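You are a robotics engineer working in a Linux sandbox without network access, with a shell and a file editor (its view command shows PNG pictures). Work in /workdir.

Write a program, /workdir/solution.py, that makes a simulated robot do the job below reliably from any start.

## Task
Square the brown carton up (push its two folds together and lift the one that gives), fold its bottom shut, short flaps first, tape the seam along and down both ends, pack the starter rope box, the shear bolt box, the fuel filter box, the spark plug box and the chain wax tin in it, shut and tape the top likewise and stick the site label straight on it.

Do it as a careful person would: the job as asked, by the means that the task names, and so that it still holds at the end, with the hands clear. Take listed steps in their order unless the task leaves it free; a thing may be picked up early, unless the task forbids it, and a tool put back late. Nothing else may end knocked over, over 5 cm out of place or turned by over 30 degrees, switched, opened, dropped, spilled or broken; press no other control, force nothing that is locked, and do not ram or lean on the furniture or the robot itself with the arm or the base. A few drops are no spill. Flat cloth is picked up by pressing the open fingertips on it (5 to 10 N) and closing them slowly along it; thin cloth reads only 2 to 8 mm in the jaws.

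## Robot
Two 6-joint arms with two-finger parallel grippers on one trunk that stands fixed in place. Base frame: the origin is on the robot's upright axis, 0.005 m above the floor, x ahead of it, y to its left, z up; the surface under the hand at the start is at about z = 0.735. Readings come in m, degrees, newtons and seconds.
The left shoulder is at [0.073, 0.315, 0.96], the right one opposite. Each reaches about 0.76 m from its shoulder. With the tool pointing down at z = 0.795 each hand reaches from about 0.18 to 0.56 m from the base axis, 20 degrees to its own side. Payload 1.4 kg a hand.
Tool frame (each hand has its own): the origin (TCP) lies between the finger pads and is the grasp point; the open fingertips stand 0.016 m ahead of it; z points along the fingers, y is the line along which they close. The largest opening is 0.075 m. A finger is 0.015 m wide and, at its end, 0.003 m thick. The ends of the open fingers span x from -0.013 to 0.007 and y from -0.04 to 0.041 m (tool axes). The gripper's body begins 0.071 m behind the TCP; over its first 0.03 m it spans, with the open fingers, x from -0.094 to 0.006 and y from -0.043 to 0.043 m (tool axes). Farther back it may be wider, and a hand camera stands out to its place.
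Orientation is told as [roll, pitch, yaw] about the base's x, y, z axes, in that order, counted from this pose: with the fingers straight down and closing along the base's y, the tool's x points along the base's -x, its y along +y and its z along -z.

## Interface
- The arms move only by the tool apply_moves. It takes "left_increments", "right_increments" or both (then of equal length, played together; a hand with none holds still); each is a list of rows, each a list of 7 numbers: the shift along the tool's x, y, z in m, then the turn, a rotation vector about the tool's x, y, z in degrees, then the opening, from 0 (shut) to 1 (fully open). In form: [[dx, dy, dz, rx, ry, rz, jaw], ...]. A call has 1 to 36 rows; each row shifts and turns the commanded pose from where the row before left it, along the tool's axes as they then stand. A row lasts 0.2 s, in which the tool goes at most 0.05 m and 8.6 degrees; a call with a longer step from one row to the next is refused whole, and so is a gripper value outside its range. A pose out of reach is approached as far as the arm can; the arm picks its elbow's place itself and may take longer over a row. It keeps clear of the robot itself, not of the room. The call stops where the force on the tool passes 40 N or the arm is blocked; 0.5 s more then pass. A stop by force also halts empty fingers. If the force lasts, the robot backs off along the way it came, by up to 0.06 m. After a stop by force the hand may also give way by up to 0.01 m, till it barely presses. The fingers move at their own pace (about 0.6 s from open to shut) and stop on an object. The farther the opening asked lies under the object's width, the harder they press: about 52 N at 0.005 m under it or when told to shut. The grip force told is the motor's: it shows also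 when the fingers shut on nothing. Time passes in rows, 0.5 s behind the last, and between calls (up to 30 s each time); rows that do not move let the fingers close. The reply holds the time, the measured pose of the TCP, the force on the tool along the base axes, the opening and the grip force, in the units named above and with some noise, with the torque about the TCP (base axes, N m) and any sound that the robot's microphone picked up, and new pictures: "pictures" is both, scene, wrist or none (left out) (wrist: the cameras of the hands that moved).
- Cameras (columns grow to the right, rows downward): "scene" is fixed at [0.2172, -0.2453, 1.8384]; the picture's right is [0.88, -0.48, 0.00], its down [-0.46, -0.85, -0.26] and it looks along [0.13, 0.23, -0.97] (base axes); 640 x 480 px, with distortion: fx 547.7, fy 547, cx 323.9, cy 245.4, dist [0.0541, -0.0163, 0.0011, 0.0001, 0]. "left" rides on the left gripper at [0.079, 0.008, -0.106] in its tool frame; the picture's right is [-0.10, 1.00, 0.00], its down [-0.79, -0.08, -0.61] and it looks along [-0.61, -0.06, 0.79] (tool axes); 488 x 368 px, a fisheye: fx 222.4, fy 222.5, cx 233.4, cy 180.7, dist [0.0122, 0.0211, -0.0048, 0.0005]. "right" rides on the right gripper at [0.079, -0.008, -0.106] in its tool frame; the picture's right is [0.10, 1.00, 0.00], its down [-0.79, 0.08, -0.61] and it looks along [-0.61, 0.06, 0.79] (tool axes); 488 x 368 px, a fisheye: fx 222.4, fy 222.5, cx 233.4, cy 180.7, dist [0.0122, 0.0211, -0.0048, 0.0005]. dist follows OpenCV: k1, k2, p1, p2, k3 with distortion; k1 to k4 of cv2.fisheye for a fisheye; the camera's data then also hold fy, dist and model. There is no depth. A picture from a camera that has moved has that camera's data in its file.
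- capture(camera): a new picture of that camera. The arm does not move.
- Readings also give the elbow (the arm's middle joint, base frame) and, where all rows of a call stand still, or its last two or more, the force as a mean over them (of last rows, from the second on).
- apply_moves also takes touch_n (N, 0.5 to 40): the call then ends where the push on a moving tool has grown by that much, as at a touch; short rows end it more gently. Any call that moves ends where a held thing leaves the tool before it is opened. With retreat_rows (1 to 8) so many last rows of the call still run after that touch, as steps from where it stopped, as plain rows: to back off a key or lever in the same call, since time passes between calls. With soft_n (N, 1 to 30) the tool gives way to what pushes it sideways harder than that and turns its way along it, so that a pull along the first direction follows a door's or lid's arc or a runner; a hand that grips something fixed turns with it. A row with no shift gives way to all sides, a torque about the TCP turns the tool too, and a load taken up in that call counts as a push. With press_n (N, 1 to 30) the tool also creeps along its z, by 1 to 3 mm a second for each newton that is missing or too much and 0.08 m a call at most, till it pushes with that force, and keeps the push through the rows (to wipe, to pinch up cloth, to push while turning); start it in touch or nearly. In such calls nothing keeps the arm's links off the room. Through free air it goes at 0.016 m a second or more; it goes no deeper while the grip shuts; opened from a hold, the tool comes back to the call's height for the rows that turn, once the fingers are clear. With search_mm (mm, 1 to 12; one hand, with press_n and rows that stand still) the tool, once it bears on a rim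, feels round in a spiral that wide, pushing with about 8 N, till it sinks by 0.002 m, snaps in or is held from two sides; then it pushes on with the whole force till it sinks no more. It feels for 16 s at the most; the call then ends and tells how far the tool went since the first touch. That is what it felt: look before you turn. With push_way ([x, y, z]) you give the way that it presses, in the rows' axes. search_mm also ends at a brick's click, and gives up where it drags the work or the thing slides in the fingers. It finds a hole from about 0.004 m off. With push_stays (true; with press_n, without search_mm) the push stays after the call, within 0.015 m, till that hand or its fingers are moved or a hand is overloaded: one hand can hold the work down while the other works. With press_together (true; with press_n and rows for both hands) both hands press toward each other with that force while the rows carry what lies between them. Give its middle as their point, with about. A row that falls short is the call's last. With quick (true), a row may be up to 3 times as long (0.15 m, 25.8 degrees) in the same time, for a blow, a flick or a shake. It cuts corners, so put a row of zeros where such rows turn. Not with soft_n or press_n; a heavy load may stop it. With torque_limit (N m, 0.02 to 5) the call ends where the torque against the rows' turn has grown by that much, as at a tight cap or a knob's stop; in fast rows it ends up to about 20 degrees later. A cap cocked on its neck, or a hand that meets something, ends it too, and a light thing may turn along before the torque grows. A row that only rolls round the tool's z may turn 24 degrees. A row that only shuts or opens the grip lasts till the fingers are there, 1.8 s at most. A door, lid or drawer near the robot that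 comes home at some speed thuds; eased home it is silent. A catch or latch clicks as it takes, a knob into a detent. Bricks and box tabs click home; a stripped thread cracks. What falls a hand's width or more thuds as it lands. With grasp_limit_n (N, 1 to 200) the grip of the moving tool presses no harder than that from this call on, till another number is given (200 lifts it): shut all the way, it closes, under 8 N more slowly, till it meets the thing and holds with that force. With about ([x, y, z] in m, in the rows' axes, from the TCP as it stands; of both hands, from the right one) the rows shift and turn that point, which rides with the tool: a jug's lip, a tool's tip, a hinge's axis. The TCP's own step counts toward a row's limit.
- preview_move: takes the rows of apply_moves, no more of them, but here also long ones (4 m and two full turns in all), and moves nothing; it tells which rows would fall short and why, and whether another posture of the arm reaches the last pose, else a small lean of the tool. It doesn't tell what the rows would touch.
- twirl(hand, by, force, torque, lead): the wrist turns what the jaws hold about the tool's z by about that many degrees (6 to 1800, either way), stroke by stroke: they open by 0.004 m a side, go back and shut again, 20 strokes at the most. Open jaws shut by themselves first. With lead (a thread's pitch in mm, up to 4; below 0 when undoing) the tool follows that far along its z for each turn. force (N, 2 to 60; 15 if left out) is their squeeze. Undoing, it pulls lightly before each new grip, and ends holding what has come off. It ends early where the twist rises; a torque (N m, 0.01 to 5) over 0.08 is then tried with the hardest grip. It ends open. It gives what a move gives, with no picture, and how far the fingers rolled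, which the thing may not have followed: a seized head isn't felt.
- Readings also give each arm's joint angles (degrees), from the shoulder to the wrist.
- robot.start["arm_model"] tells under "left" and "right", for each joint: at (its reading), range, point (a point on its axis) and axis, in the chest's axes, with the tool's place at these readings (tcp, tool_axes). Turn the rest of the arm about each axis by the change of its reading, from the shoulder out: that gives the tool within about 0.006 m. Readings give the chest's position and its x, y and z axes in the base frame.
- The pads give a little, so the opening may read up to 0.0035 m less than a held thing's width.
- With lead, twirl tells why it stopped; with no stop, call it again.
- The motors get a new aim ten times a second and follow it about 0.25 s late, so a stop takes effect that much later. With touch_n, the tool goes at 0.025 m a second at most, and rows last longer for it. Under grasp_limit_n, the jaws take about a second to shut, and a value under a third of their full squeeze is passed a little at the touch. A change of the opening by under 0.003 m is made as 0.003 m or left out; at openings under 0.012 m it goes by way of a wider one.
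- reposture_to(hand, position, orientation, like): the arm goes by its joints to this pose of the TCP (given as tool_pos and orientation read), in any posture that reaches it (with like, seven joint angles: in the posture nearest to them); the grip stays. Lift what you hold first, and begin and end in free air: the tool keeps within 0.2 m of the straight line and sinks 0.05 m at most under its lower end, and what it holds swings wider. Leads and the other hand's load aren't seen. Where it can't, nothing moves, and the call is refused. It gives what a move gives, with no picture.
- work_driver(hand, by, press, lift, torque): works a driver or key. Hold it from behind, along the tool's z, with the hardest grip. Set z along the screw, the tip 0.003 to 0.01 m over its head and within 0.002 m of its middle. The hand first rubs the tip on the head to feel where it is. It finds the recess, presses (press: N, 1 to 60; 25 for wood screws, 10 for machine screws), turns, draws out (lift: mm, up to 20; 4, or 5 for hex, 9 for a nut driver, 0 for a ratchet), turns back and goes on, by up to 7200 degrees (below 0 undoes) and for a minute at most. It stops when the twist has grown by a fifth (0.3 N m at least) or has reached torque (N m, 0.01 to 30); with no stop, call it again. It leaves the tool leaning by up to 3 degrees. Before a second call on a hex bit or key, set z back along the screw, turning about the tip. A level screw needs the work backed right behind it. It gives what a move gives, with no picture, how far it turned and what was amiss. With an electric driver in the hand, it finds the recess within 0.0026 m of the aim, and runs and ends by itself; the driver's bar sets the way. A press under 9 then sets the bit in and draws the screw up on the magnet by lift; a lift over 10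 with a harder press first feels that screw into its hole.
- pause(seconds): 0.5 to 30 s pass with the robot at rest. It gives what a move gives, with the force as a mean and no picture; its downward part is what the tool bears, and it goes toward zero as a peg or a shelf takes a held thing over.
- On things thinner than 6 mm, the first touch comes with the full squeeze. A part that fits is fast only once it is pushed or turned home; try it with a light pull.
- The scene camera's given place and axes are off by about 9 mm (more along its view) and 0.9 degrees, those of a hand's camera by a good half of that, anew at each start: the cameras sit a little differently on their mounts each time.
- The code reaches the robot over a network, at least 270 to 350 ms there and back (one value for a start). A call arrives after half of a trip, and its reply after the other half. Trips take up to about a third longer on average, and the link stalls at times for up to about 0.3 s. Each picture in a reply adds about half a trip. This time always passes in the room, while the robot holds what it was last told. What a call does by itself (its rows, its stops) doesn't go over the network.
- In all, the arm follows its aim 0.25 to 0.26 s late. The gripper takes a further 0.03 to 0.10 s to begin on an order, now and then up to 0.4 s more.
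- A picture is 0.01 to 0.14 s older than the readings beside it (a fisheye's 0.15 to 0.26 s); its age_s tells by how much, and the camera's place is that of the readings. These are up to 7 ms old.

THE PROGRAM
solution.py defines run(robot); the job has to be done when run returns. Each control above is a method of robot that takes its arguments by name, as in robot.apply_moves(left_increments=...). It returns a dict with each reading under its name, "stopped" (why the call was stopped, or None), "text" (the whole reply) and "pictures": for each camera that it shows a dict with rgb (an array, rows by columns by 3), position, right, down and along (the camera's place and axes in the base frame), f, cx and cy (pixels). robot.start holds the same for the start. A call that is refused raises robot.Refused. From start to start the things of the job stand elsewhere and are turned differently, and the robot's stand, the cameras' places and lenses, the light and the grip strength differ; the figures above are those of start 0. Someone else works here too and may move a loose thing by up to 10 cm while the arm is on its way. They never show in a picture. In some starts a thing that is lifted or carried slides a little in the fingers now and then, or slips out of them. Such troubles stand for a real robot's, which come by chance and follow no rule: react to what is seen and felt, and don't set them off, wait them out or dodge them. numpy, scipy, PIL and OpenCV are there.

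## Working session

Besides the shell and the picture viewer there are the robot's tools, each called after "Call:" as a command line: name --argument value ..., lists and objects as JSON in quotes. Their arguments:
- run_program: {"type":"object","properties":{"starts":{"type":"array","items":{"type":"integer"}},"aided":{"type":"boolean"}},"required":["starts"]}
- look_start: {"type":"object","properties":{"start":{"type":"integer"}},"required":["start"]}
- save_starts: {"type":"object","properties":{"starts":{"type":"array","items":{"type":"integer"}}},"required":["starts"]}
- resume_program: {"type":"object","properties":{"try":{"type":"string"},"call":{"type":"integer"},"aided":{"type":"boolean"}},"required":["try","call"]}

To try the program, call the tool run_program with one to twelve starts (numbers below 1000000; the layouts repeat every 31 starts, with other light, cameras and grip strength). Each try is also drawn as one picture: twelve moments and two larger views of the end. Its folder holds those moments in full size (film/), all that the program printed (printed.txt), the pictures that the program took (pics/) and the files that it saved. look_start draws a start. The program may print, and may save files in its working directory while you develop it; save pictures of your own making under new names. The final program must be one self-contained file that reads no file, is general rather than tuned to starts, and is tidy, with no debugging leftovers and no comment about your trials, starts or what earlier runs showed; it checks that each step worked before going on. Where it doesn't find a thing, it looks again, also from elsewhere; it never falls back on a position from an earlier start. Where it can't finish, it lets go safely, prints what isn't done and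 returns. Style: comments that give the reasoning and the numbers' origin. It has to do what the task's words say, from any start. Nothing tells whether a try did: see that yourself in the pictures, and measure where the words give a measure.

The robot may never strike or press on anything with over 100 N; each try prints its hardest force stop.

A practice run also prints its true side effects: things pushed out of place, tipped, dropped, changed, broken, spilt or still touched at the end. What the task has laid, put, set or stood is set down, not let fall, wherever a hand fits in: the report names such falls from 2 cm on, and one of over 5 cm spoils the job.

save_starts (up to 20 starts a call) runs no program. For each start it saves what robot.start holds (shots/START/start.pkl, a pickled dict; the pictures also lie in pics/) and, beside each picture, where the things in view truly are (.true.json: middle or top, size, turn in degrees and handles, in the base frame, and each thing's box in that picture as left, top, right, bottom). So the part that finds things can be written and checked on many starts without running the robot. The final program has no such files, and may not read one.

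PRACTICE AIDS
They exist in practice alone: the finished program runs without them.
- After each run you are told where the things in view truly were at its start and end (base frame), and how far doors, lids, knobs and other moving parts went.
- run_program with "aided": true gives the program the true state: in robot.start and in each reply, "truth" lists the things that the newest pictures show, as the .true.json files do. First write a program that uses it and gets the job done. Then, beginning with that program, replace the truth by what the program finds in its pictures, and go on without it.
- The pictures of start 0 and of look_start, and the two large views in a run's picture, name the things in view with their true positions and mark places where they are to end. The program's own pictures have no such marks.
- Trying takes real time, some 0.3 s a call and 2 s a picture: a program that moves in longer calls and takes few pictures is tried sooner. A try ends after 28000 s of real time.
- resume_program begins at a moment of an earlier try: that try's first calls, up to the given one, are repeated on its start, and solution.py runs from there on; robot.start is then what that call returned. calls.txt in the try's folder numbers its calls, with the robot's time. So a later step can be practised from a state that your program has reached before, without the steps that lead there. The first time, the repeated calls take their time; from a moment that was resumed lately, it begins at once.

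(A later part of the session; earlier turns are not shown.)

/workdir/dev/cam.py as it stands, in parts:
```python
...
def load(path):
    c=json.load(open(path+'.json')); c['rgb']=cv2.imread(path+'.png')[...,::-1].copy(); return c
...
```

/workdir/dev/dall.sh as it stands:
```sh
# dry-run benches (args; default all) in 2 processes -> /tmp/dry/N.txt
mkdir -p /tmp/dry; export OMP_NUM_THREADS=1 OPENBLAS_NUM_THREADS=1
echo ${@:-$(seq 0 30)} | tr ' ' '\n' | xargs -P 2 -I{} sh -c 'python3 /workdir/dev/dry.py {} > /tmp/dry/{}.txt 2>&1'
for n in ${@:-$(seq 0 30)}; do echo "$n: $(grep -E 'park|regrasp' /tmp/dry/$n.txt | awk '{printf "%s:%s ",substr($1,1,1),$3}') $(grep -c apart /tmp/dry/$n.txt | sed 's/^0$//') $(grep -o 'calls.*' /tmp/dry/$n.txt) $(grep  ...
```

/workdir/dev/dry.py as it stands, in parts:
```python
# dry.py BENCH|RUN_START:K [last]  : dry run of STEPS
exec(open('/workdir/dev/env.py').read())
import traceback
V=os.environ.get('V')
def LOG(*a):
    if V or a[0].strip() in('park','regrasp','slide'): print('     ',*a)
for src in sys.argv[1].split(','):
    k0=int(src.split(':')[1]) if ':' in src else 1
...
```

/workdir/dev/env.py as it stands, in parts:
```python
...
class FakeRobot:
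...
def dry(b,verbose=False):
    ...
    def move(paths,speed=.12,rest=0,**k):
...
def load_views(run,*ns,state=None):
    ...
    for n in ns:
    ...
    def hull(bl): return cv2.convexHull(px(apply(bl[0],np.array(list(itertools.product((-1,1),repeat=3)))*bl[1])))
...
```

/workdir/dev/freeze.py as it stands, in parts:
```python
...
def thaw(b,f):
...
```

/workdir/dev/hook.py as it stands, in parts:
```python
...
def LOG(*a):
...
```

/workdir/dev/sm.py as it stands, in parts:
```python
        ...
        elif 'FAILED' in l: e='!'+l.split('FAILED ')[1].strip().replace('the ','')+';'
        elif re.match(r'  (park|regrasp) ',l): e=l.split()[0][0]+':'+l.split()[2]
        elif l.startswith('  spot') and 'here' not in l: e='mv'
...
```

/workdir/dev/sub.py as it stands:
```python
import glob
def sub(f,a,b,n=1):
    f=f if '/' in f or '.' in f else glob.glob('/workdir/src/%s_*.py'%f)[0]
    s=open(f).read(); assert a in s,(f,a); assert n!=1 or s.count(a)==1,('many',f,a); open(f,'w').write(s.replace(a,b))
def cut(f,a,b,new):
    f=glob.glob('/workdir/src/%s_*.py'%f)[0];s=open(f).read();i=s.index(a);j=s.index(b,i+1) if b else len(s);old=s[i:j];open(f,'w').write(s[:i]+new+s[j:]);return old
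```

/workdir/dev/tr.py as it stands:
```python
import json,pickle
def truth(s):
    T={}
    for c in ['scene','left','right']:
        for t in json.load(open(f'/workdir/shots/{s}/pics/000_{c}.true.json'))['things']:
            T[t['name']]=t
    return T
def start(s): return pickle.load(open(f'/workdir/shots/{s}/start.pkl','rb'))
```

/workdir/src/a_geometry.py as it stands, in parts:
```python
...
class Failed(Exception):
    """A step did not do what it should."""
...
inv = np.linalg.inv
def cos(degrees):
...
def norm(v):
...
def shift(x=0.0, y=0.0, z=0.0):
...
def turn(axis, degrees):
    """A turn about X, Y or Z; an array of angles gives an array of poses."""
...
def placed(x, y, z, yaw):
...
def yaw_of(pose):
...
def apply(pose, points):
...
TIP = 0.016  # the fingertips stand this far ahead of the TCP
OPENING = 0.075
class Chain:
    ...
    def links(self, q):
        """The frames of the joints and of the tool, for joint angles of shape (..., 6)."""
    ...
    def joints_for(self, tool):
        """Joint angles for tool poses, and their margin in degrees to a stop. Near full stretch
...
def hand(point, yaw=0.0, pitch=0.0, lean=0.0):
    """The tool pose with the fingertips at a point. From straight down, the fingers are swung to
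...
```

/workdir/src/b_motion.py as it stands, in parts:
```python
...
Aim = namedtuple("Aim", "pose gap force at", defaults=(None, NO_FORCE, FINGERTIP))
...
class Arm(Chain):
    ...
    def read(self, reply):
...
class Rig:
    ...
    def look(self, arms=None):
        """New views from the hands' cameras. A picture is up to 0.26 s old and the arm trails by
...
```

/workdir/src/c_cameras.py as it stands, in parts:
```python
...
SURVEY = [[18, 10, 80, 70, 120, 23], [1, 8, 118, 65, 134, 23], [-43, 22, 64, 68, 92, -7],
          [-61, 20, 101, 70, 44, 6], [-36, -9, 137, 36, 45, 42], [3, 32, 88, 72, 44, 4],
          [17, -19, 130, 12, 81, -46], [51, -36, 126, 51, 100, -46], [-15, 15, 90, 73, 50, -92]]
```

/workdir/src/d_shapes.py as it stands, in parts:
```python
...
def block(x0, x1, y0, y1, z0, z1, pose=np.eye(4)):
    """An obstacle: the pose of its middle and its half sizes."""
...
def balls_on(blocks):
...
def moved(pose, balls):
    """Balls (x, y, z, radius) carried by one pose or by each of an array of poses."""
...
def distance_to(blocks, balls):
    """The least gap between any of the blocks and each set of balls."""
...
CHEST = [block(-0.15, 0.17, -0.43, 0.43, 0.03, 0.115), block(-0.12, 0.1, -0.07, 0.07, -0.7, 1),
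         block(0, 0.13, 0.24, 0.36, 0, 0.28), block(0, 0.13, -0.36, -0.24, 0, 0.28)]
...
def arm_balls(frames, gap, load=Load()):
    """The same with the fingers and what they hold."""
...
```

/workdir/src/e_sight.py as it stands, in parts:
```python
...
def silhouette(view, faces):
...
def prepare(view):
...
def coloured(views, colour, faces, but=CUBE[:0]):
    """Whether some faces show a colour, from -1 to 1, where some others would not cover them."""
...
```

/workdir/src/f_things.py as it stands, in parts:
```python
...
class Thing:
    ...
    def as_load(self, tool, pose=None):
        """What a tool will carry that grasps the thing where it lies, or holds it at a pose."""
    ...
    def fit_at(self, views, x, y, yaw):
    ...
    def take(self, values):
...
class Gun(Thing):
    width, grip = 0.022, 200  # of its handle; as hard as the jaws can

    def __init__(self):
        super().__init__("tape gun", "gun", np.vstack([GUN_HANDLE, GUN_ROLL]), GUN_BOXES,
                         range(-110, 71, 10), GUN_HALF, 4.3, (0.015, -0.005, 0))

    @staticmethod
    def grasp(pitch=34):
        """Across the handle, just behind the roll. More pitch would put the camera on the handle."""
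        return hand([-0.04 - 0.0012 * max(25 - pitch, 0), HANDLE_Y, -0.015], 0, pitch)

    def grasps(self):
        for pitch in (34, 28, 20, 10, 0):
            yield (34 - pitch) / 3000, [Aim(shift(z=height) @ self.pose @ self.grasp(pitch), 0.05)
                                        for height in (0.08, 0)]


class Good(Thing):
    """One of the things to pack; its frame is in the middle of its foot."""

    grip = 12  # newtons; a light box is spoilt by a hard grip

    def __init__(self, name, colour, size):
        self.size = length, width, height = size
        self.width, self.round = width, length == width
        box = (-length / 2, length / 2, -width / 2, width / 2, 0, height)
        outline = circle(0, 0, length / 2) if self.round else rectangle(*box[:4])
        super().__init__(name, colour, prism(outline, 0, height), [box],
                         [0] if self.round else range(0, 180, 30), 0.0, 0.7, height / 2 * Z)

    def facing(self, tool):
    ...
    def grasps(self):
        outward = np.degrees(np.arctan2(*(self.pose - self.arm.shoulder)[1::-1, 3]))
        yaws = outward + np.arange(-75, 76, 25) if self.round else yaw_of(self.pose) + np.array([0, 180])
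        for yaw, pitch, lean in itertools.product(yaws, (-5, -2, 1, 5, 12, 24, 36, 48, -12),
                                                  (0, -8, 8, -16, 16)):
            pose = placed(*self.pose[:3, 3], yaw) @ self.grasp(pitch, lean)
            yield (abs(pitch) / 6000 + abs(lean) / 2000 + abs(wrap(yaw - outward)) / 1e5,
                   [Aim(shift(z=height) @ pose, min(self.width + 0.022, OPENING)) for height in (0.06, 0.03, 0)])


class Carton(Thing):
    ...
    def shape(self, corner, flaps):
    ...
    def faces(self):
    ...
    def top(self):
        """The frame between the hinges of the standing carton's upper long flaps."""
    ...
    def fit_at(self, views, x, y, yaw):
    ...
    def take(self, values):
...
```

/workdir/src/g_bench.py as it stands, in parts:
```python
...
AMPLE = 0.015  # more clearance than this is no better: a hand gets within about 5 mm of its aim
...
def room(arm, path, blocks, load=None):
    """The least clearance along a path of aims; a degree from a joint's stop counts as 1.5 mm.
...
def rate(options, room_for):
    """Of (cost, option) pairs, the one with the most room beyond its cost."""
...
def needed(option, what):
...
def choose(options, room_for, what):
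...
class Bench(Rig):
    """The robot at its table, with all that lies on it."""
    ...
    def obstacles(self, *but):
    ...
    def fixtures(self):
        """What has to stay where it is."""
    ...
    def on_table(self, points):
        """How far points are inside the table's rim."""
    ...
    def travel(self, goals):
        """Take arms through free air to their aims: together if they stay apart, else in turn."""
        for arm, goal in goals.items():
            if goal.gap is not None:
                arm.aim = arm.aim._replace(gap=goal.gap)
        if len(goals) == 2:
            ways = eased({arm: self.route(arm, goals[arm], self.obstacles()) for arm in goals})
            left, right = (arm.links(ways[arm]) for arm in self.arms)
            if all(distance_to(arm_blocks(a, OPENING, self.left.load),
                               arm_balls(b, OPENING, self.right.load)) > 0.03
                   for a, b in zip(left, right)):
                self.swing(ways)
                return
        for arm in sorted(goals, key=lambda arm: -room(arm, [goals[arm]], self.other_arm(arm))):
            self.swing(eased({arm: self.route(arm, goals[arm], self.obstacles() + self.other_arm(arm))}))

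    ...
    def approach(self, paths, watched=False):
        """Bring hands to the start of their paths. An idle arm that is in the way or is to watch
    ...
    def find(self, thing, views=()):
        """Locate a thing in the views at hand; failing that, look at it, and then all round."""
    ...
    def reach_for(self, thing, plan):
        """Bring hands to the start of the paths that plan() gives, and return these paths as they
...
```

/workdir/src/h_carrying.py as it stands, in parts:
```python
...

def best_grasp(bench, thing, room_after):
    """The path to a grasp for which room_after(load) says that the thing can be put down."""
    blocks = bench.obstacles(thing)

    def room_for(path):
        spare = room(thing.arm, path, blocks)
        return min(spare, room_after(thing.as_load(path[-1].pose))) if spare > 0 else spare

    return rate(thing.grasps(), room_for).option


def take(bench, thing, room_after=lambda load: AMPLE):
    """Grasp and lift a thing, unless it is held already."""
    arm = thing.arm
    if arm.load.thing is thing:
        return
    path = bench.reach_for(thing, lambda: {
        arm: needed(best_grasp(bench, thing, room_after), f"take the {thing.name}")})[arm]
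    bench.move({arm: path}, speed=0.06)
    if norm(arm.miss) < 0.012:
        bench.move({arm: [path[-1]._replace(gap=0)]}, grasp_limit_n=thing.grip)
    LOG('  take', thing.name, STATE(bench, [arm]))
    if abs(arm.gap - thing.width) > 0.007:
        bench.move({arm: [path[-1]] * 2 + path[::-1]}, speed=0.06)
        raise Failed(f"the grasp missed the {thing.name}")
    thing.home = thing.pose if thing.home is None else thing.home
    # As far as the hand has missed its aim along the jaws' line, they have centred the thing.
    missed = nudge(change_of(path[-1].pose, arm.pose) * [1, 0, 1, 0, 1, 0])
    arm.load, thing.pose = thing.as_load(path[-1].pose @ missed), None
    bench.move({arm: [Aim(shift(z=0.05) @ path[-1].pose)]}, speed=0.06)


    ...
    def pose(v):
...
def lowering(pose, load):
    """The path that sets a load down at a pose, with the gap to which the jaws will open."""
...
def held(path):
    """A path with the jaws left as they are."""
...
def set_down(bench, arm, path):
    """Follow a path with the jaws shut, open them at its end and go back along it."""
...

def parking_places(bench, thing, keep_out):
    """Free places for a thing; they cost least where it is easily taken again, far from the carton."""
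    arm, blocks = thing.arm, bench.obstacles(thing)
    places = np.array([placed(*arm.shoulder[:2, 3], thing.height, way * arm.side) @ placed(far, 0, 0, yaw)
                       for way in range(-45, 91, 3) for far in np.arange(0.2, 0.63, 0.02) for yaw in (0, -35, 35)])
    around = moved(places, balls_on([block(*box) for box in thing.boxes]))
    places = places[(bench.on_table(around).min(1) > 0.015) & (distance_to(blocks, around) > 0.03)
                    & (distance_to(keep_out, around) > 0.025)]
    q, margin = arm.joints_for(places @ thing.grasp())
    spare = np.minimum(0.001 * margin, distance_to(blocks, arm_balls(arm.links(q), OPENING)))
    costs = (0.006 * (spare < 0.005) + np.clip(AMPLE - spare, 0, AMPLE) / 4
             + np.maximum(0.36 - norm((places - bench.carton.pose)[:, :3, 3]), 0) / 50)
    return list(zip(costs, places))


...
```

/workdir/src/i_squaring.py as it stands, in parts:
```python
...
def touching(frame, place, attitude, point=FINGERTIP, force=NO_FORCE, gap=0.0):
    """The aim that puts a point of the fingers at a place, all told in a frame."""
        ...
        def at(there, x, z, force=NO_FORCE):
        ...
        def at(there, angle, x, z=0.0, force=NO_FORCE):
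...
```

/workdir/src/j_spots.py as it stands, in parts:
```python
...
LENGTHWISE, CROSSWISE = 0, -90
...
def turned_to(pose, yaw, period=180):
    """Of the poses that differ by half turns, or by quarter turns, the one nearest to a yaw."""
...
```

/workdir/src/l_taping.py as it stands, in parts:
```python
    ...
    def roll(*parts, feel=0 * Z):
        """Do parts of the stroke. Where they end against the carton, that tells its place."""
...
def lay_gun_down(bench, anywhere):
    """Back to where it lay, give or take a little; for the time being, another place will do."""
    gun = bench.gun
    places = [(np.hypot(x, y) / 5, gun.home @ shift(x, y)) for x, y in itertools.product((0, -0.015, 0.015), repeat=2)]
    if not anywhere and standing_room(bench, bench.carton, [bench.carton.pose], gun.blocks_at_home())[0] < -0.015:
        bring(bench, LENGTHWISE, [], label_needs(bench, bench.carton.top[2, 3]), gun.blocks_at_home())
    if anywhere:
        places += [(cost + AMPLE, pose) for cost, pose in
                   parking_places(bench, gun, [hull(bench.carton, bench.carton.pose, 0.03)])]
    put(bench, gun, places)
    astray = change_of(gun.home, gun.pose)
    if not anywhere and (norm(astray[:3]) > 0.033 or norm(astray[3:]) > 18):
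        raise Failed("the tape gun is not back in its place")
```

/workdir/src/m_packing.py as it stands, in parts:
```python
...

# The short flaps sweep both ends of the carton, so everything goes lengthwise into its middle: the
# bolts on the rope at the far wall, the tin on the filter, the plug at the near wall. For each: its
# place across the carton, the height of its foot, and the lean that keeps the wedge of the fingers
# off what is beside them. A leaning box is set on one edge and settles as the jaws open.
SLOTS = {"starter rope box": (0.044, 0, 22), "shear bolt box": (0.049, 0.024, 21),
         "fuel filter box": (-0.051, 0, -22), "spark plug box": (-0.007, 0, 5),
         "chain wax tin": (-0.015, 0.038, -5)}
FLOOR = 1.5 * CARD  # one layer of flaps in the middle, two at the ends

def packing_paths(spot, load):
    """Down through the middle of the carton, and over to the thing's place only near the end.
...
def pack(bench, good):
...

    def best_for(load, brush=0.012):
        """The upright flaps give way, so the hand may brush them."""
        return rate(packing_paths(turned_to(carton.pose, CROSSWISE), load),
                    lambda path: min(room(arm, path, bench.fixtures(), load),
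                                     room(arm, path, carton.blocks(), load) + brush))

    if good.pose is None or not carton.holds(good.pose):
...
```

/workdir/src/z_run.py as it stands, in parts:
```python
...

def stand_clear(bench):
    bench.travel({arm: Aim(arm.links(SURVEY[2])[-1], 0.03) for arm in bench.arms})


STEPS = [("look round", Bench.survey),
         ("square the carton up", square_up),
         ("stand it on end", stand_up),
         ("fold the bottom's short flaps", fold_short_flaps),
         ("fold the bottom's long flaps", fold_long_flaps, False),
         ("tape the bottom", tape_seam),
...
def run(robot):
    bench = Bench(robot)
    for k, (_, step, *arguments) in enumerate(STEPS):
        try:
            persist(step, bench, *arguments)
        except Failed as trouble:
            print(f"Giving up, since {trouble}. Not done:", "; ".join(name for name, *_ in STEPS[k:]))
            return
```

```bash
cd /workdir && cat > /tmp/e.py <<'EOF'
exec(open('/workdir/dev/sub.py').read())
sub('h','def best_grasp(bench, thing, room_after):','def best_grasp(bench, thing, room_after=lambda load: AMPLE):')
sub('h','def take(bench, thing, room_after=lambda load: AMPLE):','def take(bench, thing, room_after):')
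cut('h','def parking_places(',None,'''def parking_places(bench, thing, keep_out=(), grasp=None):
    """Free places for a thing; they cost least where it is easily taken again, far from the carton."""
    arm, blocks = thing.arm, bench.obstacles(thing) + [hull(bench.carton, bench.carton.pose, 0.015)]
    places = np.array([placed(*arm.shoulder[:2, 3], thing.height, way * arm.side) @ placed(far, 0, 0, yaw)
                       for way in range(-45, 91, 3) for far in np.arange(0.2, 0.63, 0.02) for yaw in (0, -35, 35)])
    around = moved(places, balls_on([block(*box) for box in thing.boxes]))
    places = places[(bench.on_table(around).min(1) > 0.015) & (distance_to(blocks, around) > 0.03)
                    & (distance_to(keep_out, around) > 0.025)]
    q, margin = arm.joints_for(places @ (thing.grasp() if grasp is None else grasp))
    spare = np.minimum(0.001 * margin, distance_to(bench.obstacles(thing), arm_balls(arm.links(q), OPENING)))
    costs = (0.006 * (spare < 0.005) + np.clip(AMPLE - spare, 0, AMPLE) / 4
             + np.maximum(0.36 - norm((places - bench.carton.pose)[:, :3, 3]), 0) / 50)
    return list(zip(costs, places))


def put(bench, thing, places, regrasp=True):
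    """Put a thing at the best of some (cost, pose) places."""
    arm, blocks = thing.arm, bench.obstacles(thing)

    def best_place(load):
        return rate(places, lambda pose: room(arm, lowering(pose, load), blocks, load))

    (take_for if regrasp else take)(bench, thing, lambda load: best_place(load).room)
    path = lowering(needed(best_place(arm.load).option, f"put the {thing.name} down"), arm.load)
    bench.approach({arm: held(path)})
    set_down(bench, arm, path)
    bench.find(thing, bench.look([arm]))


def drawing_paths(good):
    """Two slanting fingers reach 12 mm down behind a box's far edge and draw it along."""
    for yaw, pitch, far, aside in itertools.product(range(0, 360, 30 if good.round else 90), (30, 40, 46, 51, 56),
                                                    (0.08, 0.05), (0, 0.25, -0.25)):
        deep, wide = np.roll(good.size[:2], yaw // 90)
        yield pitch / 1e4 + (0.08 - far) / 10 + abs(aside) / 100, [
            touching(good.pose @ turn(Z, yaw), [deep / 2 + out - way, aside * way, good.size[2] + up],
                     hand(0 * Z, 0, pitch), [0.006, 0, TIP - 0.012 / cos(pitch)], gap=wide / 2)
            for out, up, way in ((0.008, 0.05, 0), (0.008, 0, 0), (0, 0, far / 2), (0, 0, far), (0.008, 0.05, far))]


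def draw_nearer(bench, good):
    """For a box that lies across, too far out for the fingers to point down."""
    arm, blocks = good.arm, bench.obstacles(good)
    paths = bench.reach_for(good, lambda: {arm: choose(
        drawing_paths(good), lambda path: room(arm, path, blocks, good.as_load(path[1].pose, good.pose)),
        f"reach the {good.name}")})
    LOG('  draw', good.name)
    bench.move(paths, speed=0.05)
    good.pose = paths[arm][-1].pose @ inv(paths[arm][0].pose) @ good.pose
    bench.find(good, bench.look([arm]))


def take_for(bench, thing, room_after):
    """Take a thing by a grasp that suits some work. If it lies or is held such that there is none,
    it is first put where it can be taken better."""
    arm = thing.arm
    if arm.load.thing not in (None, thing):
        put(bench, arm.load.thing, parking_places(bench, arm.load.thing))
    for _ in range(3):
        if thing in bench.goods and not arm.load.thing and not best_grasp(bench, thing):
            draw_nearer(bench, thing)
    if room_after(arm.load) <= 0 if arm.load.thing else not best_grasp(bench, thing, room_after):
        LOG('  regrasp', thing.name)
        grasp = choose([(k / 1000, thing.grasp(pitch)) for k, pitch in enumerate(thing.pitches)],
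                       lambda grasp: room_after(thing.as_load(grasp, np.eye(4))), f"handle the {thing.name}")
        put(bench, thing, parking_places(bench, thing, grasp=grasp), regrasp=False)
    take(bench, thing, room_after)
''')
sub('f','''    width, grip = 0.022, 200  # of its handle; as hard as the jaws can
''','''    width, grip = 0.022, 200  # of its handle; as hard as the jaws can
    pitches = 34, 28, 20, 10, 0
''')
sub('f','for pitch in (34, 28, 20, 10, 0):','for pitch in self.pitches:')
sub('f','''    grip = 12  # newtons; a light box is spoilt by a hard grip
''','''    grip = 12  # newtons; a light box is spoilt by a hard grip
    pitches = -2, -5, 1, 5, 12, -12, 24, 36, 48
''')
sub('f','''(yaws, (-5, -2, 1, 5, 12, 24, 36, 48, -12),
                                                  (0, -8, 8, -16, 16)):''','''(yaws, self.pitches, (0, -8, 8, -16, 16)):''')
sub('l','''        places += [(cost + AMPLE, pose) for cost, pose in
                   parking_places(bench, gun, [hull(bench.carton, bench.carton.pose, 0.03)])]''','''        places += [(cost + AMPLE, pose) for cost, pose in parking_places(bench, gun)]''')
sub('g','''            if goal.gap is not None:
                arm.aim = arm.aim._replace(gap=goal.gap)''','''            if goal.gap is not None:
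                if arm.load.thing:
                    raise Failed(f"the {arm.name} hand is not free")
                arm.aim = arm.aim._replace(gap=goal.gap)''')
sub('z','''def stand_clear(bench):
    bench.travel({arm: Aim(arm.links(SURVEY[2])[-1], 0.03) for arm in bench.arms})
''','''def stand_clear(bench):
    for thing in filter(None, [arm.load.thing for arm in bench.arms]):
        put(bench, thing, [(-AMPLE, thing.home), *parking_places(bench, thing)])
    bench.travel({arm: Aim(arm.links(SURVEY[2])[-1], 0.03) for arm in bench.arms})
''')
sub('z','''"; ".join(name for name, *_ in STEPS[k:]))
''','''"; ".join(name for name, *_ in STEPS[k:]))
            with contextlib.suppress(Failed):
                stand_clear(bench)
''')
sub('/workdir/dev/dry.py',"('park','regrasp','slide')","('park','regrasp','slide','draw')")
sub('/workdir/dev/dall.sh',"park|regrasp","park|regrasp|draw")
sub('/workdir/dev/sm.py',"park|regrasp","park|regrasp|draw")
EOF
python3 /tmp/e.py; sh dev/dall.sh 1 9 10 7; cat dev/hook.py
```

```text
1: p:rope d:filter r:filter  1 calls 117 secs 440  FAIL 10 pack the fuel filter box there is no room to handle the fuel filter box needed:44 <- choose:49 <- take_for:172 <- pack:49 <- <lambda>:49
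9: p:gun p:plug d:rope r:rope r:filter   calls 124 secs 456 2:56s  FAIL 10 pack the fuel filter box there is no room to handle the fuel filter box needed:44 <- choose:49 <- take_for:172 <- pack:49 <- <lambda>:49
10: p:filter p:gun r:filter   calls 116 secs 418 1:21s  FAIL 10 pack the fuel filter box there is no room to handle the fuel filter box needed:44 <- choose:49 <- take_for:172 <- pack:49 <- <lambda>:49
7: p:filter p:plug r:rope r:filter   calls 123 secs 444  FAIL 10 pack the fuel filter box there is no room to handle the fuel filter box needed:44 <- choose:49 <- take_for:172 <- pack:49 <- <lambda>:49

# ======== dev hook
np.set_printoptions(precision=3,suppress=True,linewidth=220)
class G: n=0;t=0;b=None;f=None;truth={};seen={};views=[]
def LOG(*a):
    if G.f is None: G.f=open('log.txt','w')
    print(*['%.4g'%x if isinstance(x,float) else x for x in a],file=G.f,flush=True)
def TRUE():
    S=G.seen
    return ' '.join('%s=%d'%(''.join(w[0] for w in n.split()),t['now']) for n,t in sorted(S.items()) if 'now' in t and abs(t['now'])>2 and n not in('back wall','right wall'))+''.join(' %s=%s %d'%(n[:5],S[n]['centre'][:2],S[n]['yaw']) for n in ('brown carton',) if n in S)
def STATE(b,arms=None):
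    return ' '.join('|%s e%s %.0fd F%s g%d'%(a.name[0],((apply(a.pose,a.aim.at)-apply(a.aim.pose,a.aim.at))*1e3).round().astype(int),norm(change_of(a.pose,a.aim.pose)[3:]),a.felt.round().astype(int),a.gap*1e3) for a in arms or b.arms)
def DBG(tag,level=1):
    b=G.b
    if level<=CFG.get('dbg',1):
        r=_call(b,'apply_moves',**{a.name+'_increments':[[0]*6+[float(a.aim.gap/OPENING)]] for a in b.arms},pictures=CFG.get('cams','both'))
        for a in b.arms:
            if a.name in r['pictures']: View(r['pictures'][a.name],a,b.arms)
    LOG('  >',tag,'#%d t=%.0f'%(G.n,G.t),STATE(b),TRUE())
_call0=Rig.call
def _call(s,control,**k):
    G.n+=1
    r=_call0(s,control,**k);G.t=r['t']
    G.seen={t['name'].replace('brown carton ',''):t for t in r.get('truth',[])};G.truth.update(G.seen)
    odd={a:v for a,v in r.items() if not a.startswith(('left_','right_','chest','left joints','right joints','stopped ')) and a not in('t','text','truth','pictures','stops so far') and v}
    if 'scene' in (r.get('pictures') or {}): os.makedirs('views',exist_ok=True);pickle.dump(dict(r['pictures']['scene']),open('views/%03d_scene.pkl'%G.n,'wb'))
    if odd and list(odd)!=['heard'] or 'thud' in str(odd): LOG('  !! #%d'%G.n,odd,STATE(s))
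    return r
Rig.call=_call
_move=Rig.move
def _mv(s,paths,speed=.12,rest=0,**k):
    n=CFG.get('split',0);L=max(map(len,paths.values()))
    if not n or speed>.2 or L<=n: return _move(s,paths,speed,rest,**k)
    h=''
    for i in range(0,L,n):
        r=_move(s,{a:p[i:i+n] or p[-1:] for a,p in paths.items()},speed,rest*(i+n>=L),**k);h+=r['heard'];DBG('%d/%d'%(min(i+n,L),L))
    return dict(r,heard=h)
Rig.move=_mv
_vinit=View.__init__
def _vi(s,*a):
    _vinit(s,*a);s.n=G.n;os.makedirs('views',exist_ok=True)
    pickle.dump(dict(s.__dict__,arm=s.arm.name,loads={a.name:tuple(x)[1:] for a,x in s.loads.items()},states={a.name:x for a,x in s.states.items()}),open('views/%03d_%s.pkl'%(G.n,s.arm.name),'wb'))
View.__init__=_vi
_acc=Thing.accept
def _ac(s,f):
    old=s.pose;r=_acc(s,f)
    if G.n>18 or not r: LOG('  fit #%d'%G.n,s.name,'' if r else 'NO',f.values[:2],np.round(f.values[2:]).astype(int),'m%.2f %d'%(f.match,f.shown),'' if old is None else 'd%s'%np.round(np.r_[(f.values[:2]-old[:2,3])*1e3,wrap(f.values[2]-yaw_of(old))]).astype(int),TRUE() if s.name=='carton' else '')
    return r
Thing.accept=_ac
_finit=Failed.__init__
def _fi(s,*a):
    _finit(s,*a);LOG('  FAILED #%d'%G.n,*a);G.lost=getattr(G,'lost',0)+('nowhere' in a[0])
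    if G.lost>1: raise KeyError('lost')
Failed.__init__=_fi
def run(robot):
    import traceback
    first=0;src=CFG.get('src')
    if src:
        class R0: start=pickle.load(open('/workdir/shots/0/start.pkl','rb'))
        b=Bench(R0);b.robot=robot;m=thaw(b,src);G.n=m['n'];first=CFG['first'];G.truth=m.get('truth',{})
    else: b=Bench(robot)
    G.b=b
    try:
        for k,(name,step,*ar) in enumerate(STEPS):
            if k<first: continue
            freeze(b,'state%02d.pkl'%k,n=G.n,truth=G.truth)
            if k>=CFG.get('stop',99): break
            LOG('== %d %s #%d t=%.0f cpu=%.0f'%(k,name,G.n,G.t,time.process_time()));persist(step,b,*ar)
        else: freeze(b,'state%02d.pkl'%(k+1),n=G.n,truth=G.truth)
        if 'extra' in globals(): extra(b);freeze(b,'state99.pkl',n=G.n,truth=G.truth)
        LOG('== END #%d t=%.0f'%(G.n,G.t))
    except Exception as e:
        LOG(traceback.format_exc() if not isinstance(e,Failed) and getattr(G,"lost",0)<2 else ' <- '.join('%s:%d'%(x.name,x.lineno) for x in traceback.extract_tb(e.__traceback__)[::-1]));freeze(b,'fail.pkl',n=G.n,truth=G.truth);print('FAIL',e)
        CFG['dbg']=9;DBG('fail')
def peek(b,arm,P,ways):
    for yaw,pitch,d in ways:
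        aim=Aim(hand(P,yaw,pitch)@turn(Y,-20)@shift(z=-d)@turn(Y,20)@shift(*FINGERTIP-arm.mount[:3,3]),0)
        if room(arm,[aim],b.obstacles()+b.other_arm(arm))>.005: b.travel({arm:aim});b.look([arm]);LOG('peek',G.n,yaw,pitch,d);return
    LOG('no peek')
def INSIDE(b):
    c=G.truth['brown carton'];F=placed(*c['centre'][:2],0,c['yaw'])@shift(y=-.077);F=F@turn(Z,180*(F[0,1]<0));z=.96-b.left.shoulder[2,3]
    return ' '.join('%s%s y%d t%s;'%(g.name.split()[1],(apply(inv(F),np.array(t['centre'])-z*Z)*1e3).round().astype(int),wrap(t['yaw']-c['yaw'],180),t.get('tilt','')) for g in b.goods for t in [G.seen.get(g.name)] if t and norm(np.array(t['centre'][:2])-F[:2,3])<.13)
```

```bash
cd /workdir && cat > /tmp/t.py <<'EOF'
exec(open('/workdir/dev/env.py').read())
b=Bench(FakeRobot(0));thaw(b,'/tmp/dryfail.pkl')
g=b.goods[2];arm=g.arm;c=b.carton
print(c.pose[:2,3],yaw_of(c.pose),arm.name)
for p in (-5,-3,-2,1):
    load=g.as_load(g.grasp(p),np.eye(4))
    for cost,path in packing_paths(turned_to(c.pose,CROSSWISE),load):
        if room(arm,path,b.fixtures(),load)>0 and cost<.002:
            q,m=arm.joints_for(np.array([a.pose for a in path]));fr=arm.links(q);B=arm_balls(fr,path[0].gap,load)
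            d=distance_to(c.blocks(),B[:,:,None]);i=np.unravel_index(d.argmin(),d.shape)
            print(p,cost,round(room(arm,path,b.fixtures(),load),4),d.min(1).round(4),i[0],i[1]-B.shape[1],apply(inv(fr[i[0],6]),B[i][:3]).round(3),B[i][3])
EOF
python3 /tmp/t.py; diff /tmp/src_bak14/d_shapes.py src/d_shapes.py
```

```text
[0.36  0.025] -90.00096328661331 left
-5 0.0 0.0084 [ 0.057  0.027  0.003 -0.024 -0.026] 4 -13 [-0.092  0.051 -0.166] 0.03
-5 0.0 0.0084 [ 0.057  0.019  0.003 -0.024 -0.026] 4 -13 [-0.092  0.051 -0.166] 0.03
-5 0.0015 0.0092 [ 0.057  0.027  0.003 -0.024 -0.025] 4 -13 [-0.091  0.051 -0.166] 0.03
-5 0.0015 0.0092 [ 0.057  0.019  0.003 -0.024 -0.025] 4 -13 [-0.091  0.051 -0.166] 0.03
-5 0.0015 0.0076 [ 0.057  0.027  0.003 -0.023 -0.029] 4 -13 [-0.092  0.051 -0.166] 0.03
-5 0.0015 0.0076 [ 0.057  0.019  0.003 -0.023 -0.029] 4 -13 [-0.092  0.051 -0.166] 0.03
-3 0.0 0.0118 [ 0.057  0.027  0.004 -0.023 -0.026] 4 -13 [-0.091  0.051 -0.166] 0.03
-3 0.0 0.0118 [ 0.057  0.018  0.004 -0.023 -0.026] 4 -13 [-0.091  0.051 -0.166] 0.03
-3 0.0015 0.0124 [ 0.057  0.027  0.004 -0.023 -0.026] 4 -13 [-0.091  0.052 -0.166] 0.03
-3 0.0015 0.0124 [ 0.057  0.018  0.004 -0.023 -0.026] 4 -13 [-0.091  0.052 -0.166] 0.03
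-3 0.0015 0.011 [ 0.057  0.027  0.004 -0.022 -0.026] 4 -13 [-0.092  0.051 -0.166] 0.03
-3 0.0015 0.011 [ 0.057  0.018  0.004 -0.022 -0.026] 4 -13 [-0.092  0.051 -0.166] 0.03
-2 0.0 0.0134 [ 0.057  0.027  0.004 -0.022 -0.027] 4 -13 [-0.091  0.052 -0.166] 0.03
-2 0.0 0.0134 [ 0.057  0.018  0.004 -0.022 -0.027] 4 -13 [-0.091  0.052 -0.166] 0.03
-2 0.0015 0.0141 [ 0.057  0.027  0.004 -0.022 -0.027] 4 -13 [-0.091  0.052 -0.166] 0.03
-2 0.0015 0.0141 [ 0.057  0.018  0.004 -0.022 -0.027] 4 -13 [-0.091  0.052 -0.166] 0.03
-2 0.0015 0.0127 [ 0.057  0.027  0.004 -0.021 -0.027] 4 -13 [-0.092  0.051 -0.166] 0.03
-2 0.0015 0.0127 [ 0.057  0.018  0.004 -0.021 -0.027] 4 -13 [-0.092  0.051 -0.166] 0.03
1 0.0 0.0183 [ 0.057  0.027  0.004 -0.018 -0.026] 4 -13 [-0.091  0.052 -0.166] 0.03
1 0.0 0.0183 [ 0.057  0.018  0.004 -0.018 -0.026] 4 -13 [-0.091  0.052 -0.166] 0.03
1 0.0015 0.0188 [ 0.057  0.027  0.003 -0.018 -0.026] 4 -13 [-0.091  0.052 -0.166] 0.03
1 0.0015 0.0188 [ 0.057  0.018  0.003 -0.018 -0.026] 4 -13 [-0.091  0.052 -0.166] 0.03
1 0.0015 0.0177 [ 0.057  0.027  0.004 -0.018 -0.026] 4 -13 [-0.091  0.052 -0.166] 0.03
1 0.0015 0.0177 [ 0.057  0.018  0.004 -0.018 -0.026] 4 -13 [-0.091  0.052 -0.166] 0.03
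87c87,88
<         moved(frames[..., 3, :, :], balls_along([0, 0, 0], WRIST_LINK * Z, 0.042)),
---
>         moved(frames[..., 4, :, :], balls_along([-0.07, 0, 0], [-0.045, 0, 0], 0.03)),
>         moved(frames[..., 3, :, :], balls_along([0, 0, 0], WRIST_LINK * Z, 0.04)),
106a108
>             + [block(-0.098, 0, -0.03, 0.03, -0.03, 0.03, frames[4])]
```

```bash
cd /workdir && for r in runs/111_start0 runs/106_start20 runs/111_start29; do sed -n '/== 10 /,/== 11 /p' $r/log.txt | cut -c1-250; done; ls runs/111_start0 runs/111_start0/film; cat >> /tmp/t.py <<'EOF'
print(apply(inv(turned_to(c.pose,CROSSWISE)),B[-1][-14:-10,:3]), apply(inv(turned_to(c.pose,CROSSWISE)),fr[-1][:,:3,3]))
EOF
python3 /tmp/t.py | tail -11
```

```text
== 10 pack the fuel filter box #181 t=623 cpu=56
  spot [ 0.32  -0.024] -85 0.007642 here
  fit #183 fuel filter box  [0.376 0.436] [24] m1.00 335 d[0 1 0] 
  take fuel filter box |l e[-3 -1 -2] 0d F[1 0 1] g39
  fit #189 carton  [ 0.32  -0.024] [-85  91   3   3   0   2] m0.86 770 d[-1  0  0] fbf=90 lw=89 brown=[0.25, -0.031] 96
  gauge #190 fuel filter box [0.866 6.742 1.109] 1 206.1 [1.795 2.003 3.929]
  down |l e[ 4 -8  8] 2d F[0 0 1] g39
  > packed #192 t=661 |l e[ 0 -1 -2] 0d F[-2  1 -2] g47 |r e[0 0 2] 1d F[ 0  0 -2] g39 fbf=90 lw=89 brown=[0.25, -0.031] 96
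rope[-1 43 23] y0 t0; bolt[ 1 43 50] y0 t0; filter[  7 -49  27] y-1 t7;
== 11 pack the spark plug box #192 t=661 cpu=61
== 10 pack the fuel filter box #167 t=596 cpu=58
  spot [0.324 0.004] -90 0.009353 here
  fit #169 fuel filter box  [0.341 0.346] [45] m1.00 330 d[0 0 0] 
  take fuel filter box |l e[-3  1 -1] 0d F[0 0 2] g39
  fit #175 carton  [0.325 0.003] [-91  89  -2   2   4   2] m0.81 750 d[ 1 -1  0] bbf=90 lw=91 brown=[0.251, 0.01] 89
  gauge #176 fuel filter box [0.442 0.543 0.452] 1 173.5 [1.891 1.975 3.992]
  down |l e[  9 -11  16] 4d F[ 0 -2  3] g39
  > packed #178 t=634 |l e[-1  1 -1] 0d F[-2  1 -2] g47 |r e[0 1 1] 0d F[0 0 0] g39 bbf=90 lw=91 brown=[0.251, 0.01] 89
rope[ 1 43 20] y1 t0; bolt[-1 44 47] y2 t0; filter[ 12 -41  25] y0 t4;
== 11 pack the spark plug box #178 t=634 cpu=63
runs/111_start0:
calls.txt
film
film.png
log.txt
pics
printed.txt
solution.py
state00.pkl
state01.pkl
state02.pkl
state03.pkl
state04.pkl
state05.pkl
state06.pkl
state07.pkl
state08.pkl
state09.pkl
state10.pkl
state11.pkl
state12.pkl
state13.pkl
state14.pkl
state15.pkl
state16.pkl
state17.pkl
state18.pkl
state19.pkl
views

runs/111_start0/film:
00_0s.png
01_36s.png
02_89s.png
03_121s.png
04_177s.png
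05_261s.png
06_369s.png
07_516s.png
08_720s.png
09_849s.png
10_995s.png
11_1161s.png
1 0.0015 0.0177 [ 0.057  0.018  0.004 -0.018 -0.026] 4 -13 [-0.091  0.052 -0.166] 0.03
[[-0.085  0.005  0.153]
 [ 0.091  0.074  0.184]
 [ 0.074  0.056  0.191]
 [ 0.058  0.039  0.274]] [[-0.275 -0.3    0.229]
 [-0.261 -0.286  0.229]
 [-0.105 -0.127  0.371]
 [ 0.058  0.039  0.274]
 [ 0.044  0.025  0.203]
 [ 0.044  0.025  0.203]
 [ 0.003 -0.037  0.048]]
```

```bash
cd /workdir && cat > /tmp/t.py <<'EOF'
exec(open('/workdir/dev/env.py').read())
b=Bench(FakeRobot(0));thaw(b,'/tmp/dryfail.pkl');c=b.carton
def test(g,slot,dz=0):
    arm=g.arm;SLOTS[g.name]=slot;out=[]
    for x,y,yaw in((.36,.025,-90),(.32,0,-90),(.32,-.024,-85),(.33,0,-78)):
        c.pose=placed(x,y*arm.side,0,-90+(yaw+90)*arm.side)
        load=g.as_load(shift(z=dz)@g.grasp(-2),np.eye(4))
        for cost,path in packing_paths(turned_to(c.pose,CROSSWISE),load):
            if room(arm,path,CHEST,load)>0:
                q,m=arm.joints_for(np.array([a.pose for a in path]));fr=arm.links(q);B=arm_balls(fr,path[0].gap,load)
                d=distance_to(c.blocks(),B[:,:,None])*1e3
                out.append('motor %d rest %d'%(d[:,-13:-11].min(),d[:,:-13].min()));break
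    print(g.name,slot,dz,out)
for g in b.goods: test(g,SLOTS[g.name])
for y,l in((-.051,-20),(-.051,-18),(-.049,-18),(-.049,-16),(-.047,-16)):
    for dz in(0,.003): test(b.goods[2],(y,0,l),dz)
EOF
python3 /tmp/t.py; grep -h -A3 '  down' runs/111_start0/log.txt runs/106_start20/log.txt runs/111_start29/log.txt | grep -E 'down|tin\['; grep -h 'gauge.*[xn] \[' runs/111_start0/log.txt runs/106_start20/log.txt runs/111_start29/log.txt | cut -c1-70
```

```text
starter rope box (0.044, 0, 22) 0 ['motor 7 rest -2', 'motor 3 rest -2', 'motor 1 rest -2', 'motor 0 rest -2']
shear bolt box (0.049, 0.024, 21) 0 ['motor 32 rest 0', 'motor 30 rest 0', 'motor 27 rest 0', 'motor 25 rest 0']
fuel filter box (-0.051, 0, -22) 0 ['motor -26 rest -2', 'motor -21 rest -2', 'motor -21 rest -2', 'motor -21 rest -2']
spark plug box (-0.007, 0, 5) 0 ['motor 0 rest -2', 'motor -2 rest -2', 'motor -3 rest -2', 'motor -3 rest -2']
chain wax tin (-0.015, 0.038, -5) 0 ['motor 34 rest 4', 'motor 34 rest 4', 'motor 34 rest 4', 'motor 34 rest 4']
fuel filter box (-0.051, 0, -20) 0 ['motor -19 rest -2', 'motor -18 rest -2', 'motor -18 rest -2', 'motor -17 rest -2']
fuel filter box (-0.051, 0, -20) 0.003 ['motor -19 rest -2', 'motor -16 rest -2', 'motor -15 rest -2', 'motor -15 rest -2']
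fuel filter box (-0.051, 0, -18) 0 ['motor -14 rest -2', 'motor -16 rest -2', 'motor -15 rest -2', 'motor -14 rest -2']
fuel filter box (-0.051, 0, -18) 0.003 ['motor -12 rest -2', 'motor -13 rest -2', 'motor -12 rest -2', 'motor -11 rest -2']
fuel filter box (-0.049, 0, -18) 0 ['motor -14 rest -2', 'motor -16 rest -2', 'motor -15 rest -2', 'motor -14 rest -2']
fuel filter box (-0.049, 0, -18) 0.003 ['motor -13 rest -2', 'motor -13 rest -2', 'motor -12 rest -2', 'motor -11 rest -2']
fuel filter box (-0.049, 0, -16) 0 ['motor -12 rest -2', 'motor -13 rest -2', 'motor -12 rest -2', 'motor -11 rest -2']
fuel filter box (-0.049, 0, -16) 0.003 ['motor -9 rest -2', 'motor -10 rest -2', 'motor -9 rest -2', 'motor -9 rest -2']
fuel filter box (-0.047, 0, -16) 0 ['motor -12 rest -2', 'motor -13 rest -2', 'motor -12 rest -2', 'motor -11 rest -2']
fuel filter box (-0.047, 0, -16) 0.003 ['motor -9 rest -2', 'motor -10 rest -2', 'motor -10 rest -2', 'motor -9 rest -2']
  down |l e[-3 -1  1] 1d F[0 0 2] g53
  down |r e[-1  1  1] 0d F[ 1  0 -3] g21
  down |r e[ 7 -1  5] 2d F[ 0  0 -1] g21
  down |l e[0 1 6] 0d F[0 1 3] g52
  down |l e[-3  1  5] 0d F[-1  0  4] g47
  down |l e[ 4 -8  8] 2d F[0 0 1] g39
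  down |l e[ 2 -3  4] 1d F[ 1 -1  2] g25
  down |r e[-1 -1  0] 0d F[1 0 1] g53
  down |r e[-3  0  0] 0d F[ 1  0 -2] g21
  down |l e[-1  0  2] 0d F[1 0 1] g39
  down |r e[-4  2 -2] 1d F[ 0  0 -2] g21
  down |l e[-2  1  4] 0d F[ 0 -1  6] g39
  down |r e[0 3 0] 0d F[ 1  0 -2] g21
  down |l e[-1 -1  2] 0d F[0 0 0] g25
  down |l e[-1  0  4] 0d F[0 0 1] g53
  down |l e[-6  1  3] 1d F[0 1 2] g47
  down |l e[  9 -11  16] 4d F[ 0 -2  3] g39
  down |l e[ 8  1 21] 3d F[1 0 7] g25
  down |r e[1 0 1] 0d F[-1 -2  1] g53
  gauge #120 tape gun [ 1.392 -0.697  1.265] 0.4858 278.5 [1.029 2.18 
  gauge #168 starter rope box [-1.252  1.773 -0.046] 1 234 [1.21  1.99
  gauge #179 shear bolt box [1.032 1.187 0.297] 1 188.6 [1.541 2.283 4
  gauge #190 fuel filter box [0.866 6.742 1.109] 1 206.1 [1.795 2.003 
  gauge #201 spark plug box [-0.221  0.072 -0.436] 1 156.8 [1.701 2.73
  gauge #212 chain wax tin [1.919 0.745 1.134] 0.9798 198.9 [2.655 2.0
  gauge #270 tape gun [-0.327  1.208  3.47 ] 0.654 277.1 [1.007 2.02  
  gauge #284 tape gun [-0.3   -1.596  1.157] 0.744 345 [1.085 2.56  0.
  gauge #102 tape gun [3.177 1.187 3.49 ] 0.6348 308.6 [0.936 1.427 0.
  gauge #97 tape gun [0.79  0.23  0.939] 0.5669 210.1 [1.466 1.945 1.3
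  gauge #154 starter rope box [ 1.284  1.388 -0.054] 0.9837 237.6 [1.2
  gauge #165 shear bolt box [ 0.282  0.008 -0.258] 0.7711 186.8 [1.838
  gauge #176 fuel filter box [0.442 0.543 0.452] 1 173.5 [1.891 1.975 
  gauge #187 spark plug box [-0.007 -0.1    0.154] 1 153.4 [1.711 2.68
  gauge #198 chain wax tin [0.817 2.272 0.08 ] 0.9409 195.7 [2.692 2.0
  gauge #251 tape gun [0.27  1.878 5.697] 0.7804 268.1 [1.352 1.417 0.
  gauge #265 tape gun [-1.652  2.538  0.88 ] 0.7848 294.8 [1.232 1.395
  gauge #279 tape gun [-0.191  0.15  -0.005] 0.6366 346.4 [1.273 1.477
  gauge #293 tape gun [ 0.157 -0.856 -0.231] 0.6417 271.6 [1.388 1.659
```

```bash
cd /workdir && cat > /tmp/e.py <<'EOF'
exec(open('/workdir/dev/sub.py').read())
cut('m','# The short flaps sweep','FLOOR =','''# The short flaps sweep both ends of the carton, so everything goes lengthwise into its middle: the
# bolts on the rope at the far wall, the filter at the near wall, the plug between, the tin on top.
# For each: its place across the carton, the height of its foot, and the lean that keeps the wedge of
# the fingers off what is beside them. A leaning box is set on one edge and settles as the jaws open.
SLOTS = {"starter rope box": (0.044, 0, 22), "shear bolt box": (0.049, 0.024, 21),
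         "fuel filter box": (-0.051, 0, -16), "spark plug box": (-0.006, 0, 5),
         "chain wax tin": (-0.015, 0.038, -5)}
''')
sub('m','''    def best_for(load, brush=0.012):
        """The upright flaps give way, so the hand may brush them."""
        return rate(packing_paths(turned_to(carton.pose, CROSSWISE), load),
                    lambda path: min(room(arm, path, bench.fixtures(), load),
                                     room(arm, path, carton.blocks(), load) + brush))
''','''    def best_for(load, brush=0.012):
        """The upright flaps give way, most of all at their rims, so the hand may brush them."""
        blocks, walls = bench.fixtures(), carton.at(shift(z=-0.014) @ carton.pose).blocks()
        return rate(packing_paths(turned_to(carton.pose, CROSSWISE), load),
                    lambda path: min(room(arm, path, blocks, load), room(arm, path, walls, load) + brush))
''')
EOF
python3 /tmp/e.py; sed -i 's/c.blocks()/c.at(shift(z=-0.014) @ c.pose).blocks()/; s/^for y,l in.*/for y,l in((-.051,-18),(-.051,-14)):/' /tmp/t.py; python3 /tmp/t.py; python3 dev/pv.py 390 111_0:190l,201l,212r,211l,211r,200r
```

```text
starter rope box (0.044, 0, 22) 0 ['motor 20 rest 2', 'motor 17 rest 2', 'motor 15 rest 2', 'motor 13 rest 2']
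shear bolt box (0.049, 0.024, 21) 0 ['motor 45 rest 0', 'motor 43 rest 0', 'motor 40 rest 0', 'motor 39 rest 0']
fuel filter box (-0.051, 0, -16) 0 ['motor 0 rest -2', 'motor 0 rest -2', 'motor 1 rest -2', 'motor 2 rest -2']
spark plug box (-0.006, 0, 5) 0 ['motor 12 rest 2', 'motor 11 rest 2', 'motor 10 rest 2', 'motor 10 rest 2']
chain wax tin (-0.015, 0.038, -5) 0 ['motor 48 rest 4', 'motor 48 rest 4', 'motor 48 rest 4', 'motor 48 rest 4']
fuel filter box (-0.051, 0, -18) 0 ['motor -3 rest -2', 'motor -2 rest -2', 'motor -1 rest -2', 'motor 0 rest -2']
fuel filter box (-0.051, 0, -18) 0.003 ['motor -1 rest -1', 'motor 0 rest -1', 'motor 1 rest -1', 'motor 2 rest -1']
fuel filter box (-0.051, 0, -14) 0 ['motor 2 rest -2', 'motor 2 rest -2', 'motor 3 rest -2', 'motor 4 rest -2']
fuel filter box (-0.051, 0, -14) 0.003 ['motor 5 rest -2', 'motor 5 rest -2', 'motor 6 rest -2', 'motor 7 rest -2']
```

View /workdir/v/a.png

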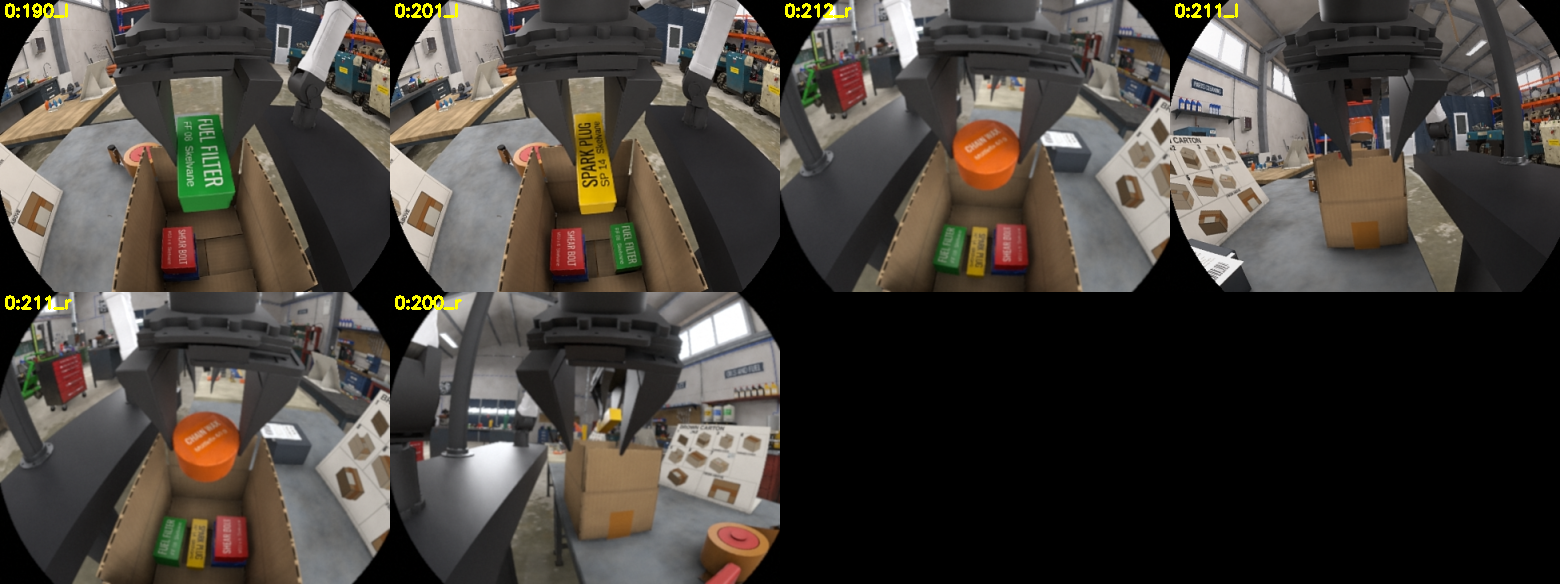

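```bash
cd /workdir && grep -n "def load_views" -A14 dev/env.py; cat > /tmp/t.py <<'EOF'
exec(open('/workdir/dev/env.py').read())
for run,ns in(('111_0',(179,190,201,212)),('106_20',(165,176,187,198))):
  for k,n in enumerate(ns):
    b,vs=load_views(run,n,state=9+k)
    g=b.goods[k];across,foot,_=SLOTS[g.name];g.height=foot+FLOOR
    spot=turned_to(b.carton.pose,CROSSWISE);g.pose=spot@shift(0,across,g.height);g.neighbours=[]
    f=g.fit_at(vs,*g.pose[:2,3],yaw_of(g.pose));faces=apply(g.pose,g.faces)
    prepare(vs[0]);m=silhouette(vs[0],faces[-1:])>0
    print(run,g.name,apply(inv(spot),[*f.values[:2],0]).round(3),round(f.match,2),int(f.shown),coloured(vs,g.colour,faces).round(2),np.median(vs[0].maps['hsv'][m],axis=0))
EOF
python3 /tmp/t.py
```

```text
72:def load_views(run,*ns,state=None):
73-    d=glob.glob('/workdir/runs/%03d_start%s'%tuple(map(int,run.split('_'))))[0];b=Bench(FakeRobot(0));thaw(b,d+'/'+state+'.pkl' if state else sorted(glob.glob(d+'/state*.pkl'))[-1]);arms={a.name:a for a in b.arms};out=[]
74-    for n in ns:
75-        for f in sorted(glob.glob(d+'/views/%03d_[lr]*.pkl'%n)):
76-            x=pickle.load(open(f,'rb'));v=View.__new__(View);v.__dict__.update(x);v.arm=arms[x['arm']];v.states={arms[k]:q for k,q in x['states'].items()};v.loads={arms[k]:Load(None,*q) for k,q in x.get('loads',{}).items()};v.place();out.append(v)
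77-    return b,out
78-def topview(b,extra=(),k=330):
79-    im=np.full((int(.95*k),int(1.6*k),3),40,np.uint8)
80-    def px(P): P=np.asarray(P);return np.int32(np.c_[(.85-P[:,1])*k,(.95-P[:,0])*k])
81-    def hull(bl): return cv2.convexHull(px(apply(bl[0],np.array(list(itertools.product((-1,1),repeat=3)))*bl[1])))
82-    if b.table is not None: cv2.fillPoly(im,[px(apply(b.table,TABLE_TOP[0]))],(110,110,110))
83-    C=dict(white=(230,230,230),card=(100,150,190),gun=(60,60,220),blue=(255,80,0),red=(0,0,255),green=(0,200,0),yellow=(0,230,230),orange=(0,130,255))
84-    for t in b.things:
85-        for bl in t.blocks(): cv2.fillPoly(im,[hull(bl)],C[t.colour])
86-    for bl in list(extra)+CHEST: cv2.polylines(im,[hull(bl)],True,(255,0,255),1)Traceback (most recent call last):
  File "/tmp/t.py", line 4, in <module>
    b,vs=load_views(run,n,state=9+k)
         ~~~~~~~~~~^^^^^^^^^^^^^^^^^
  File "<string>", line 73, in load_views
TypeError: can only concatenate str (not "int") to str
```

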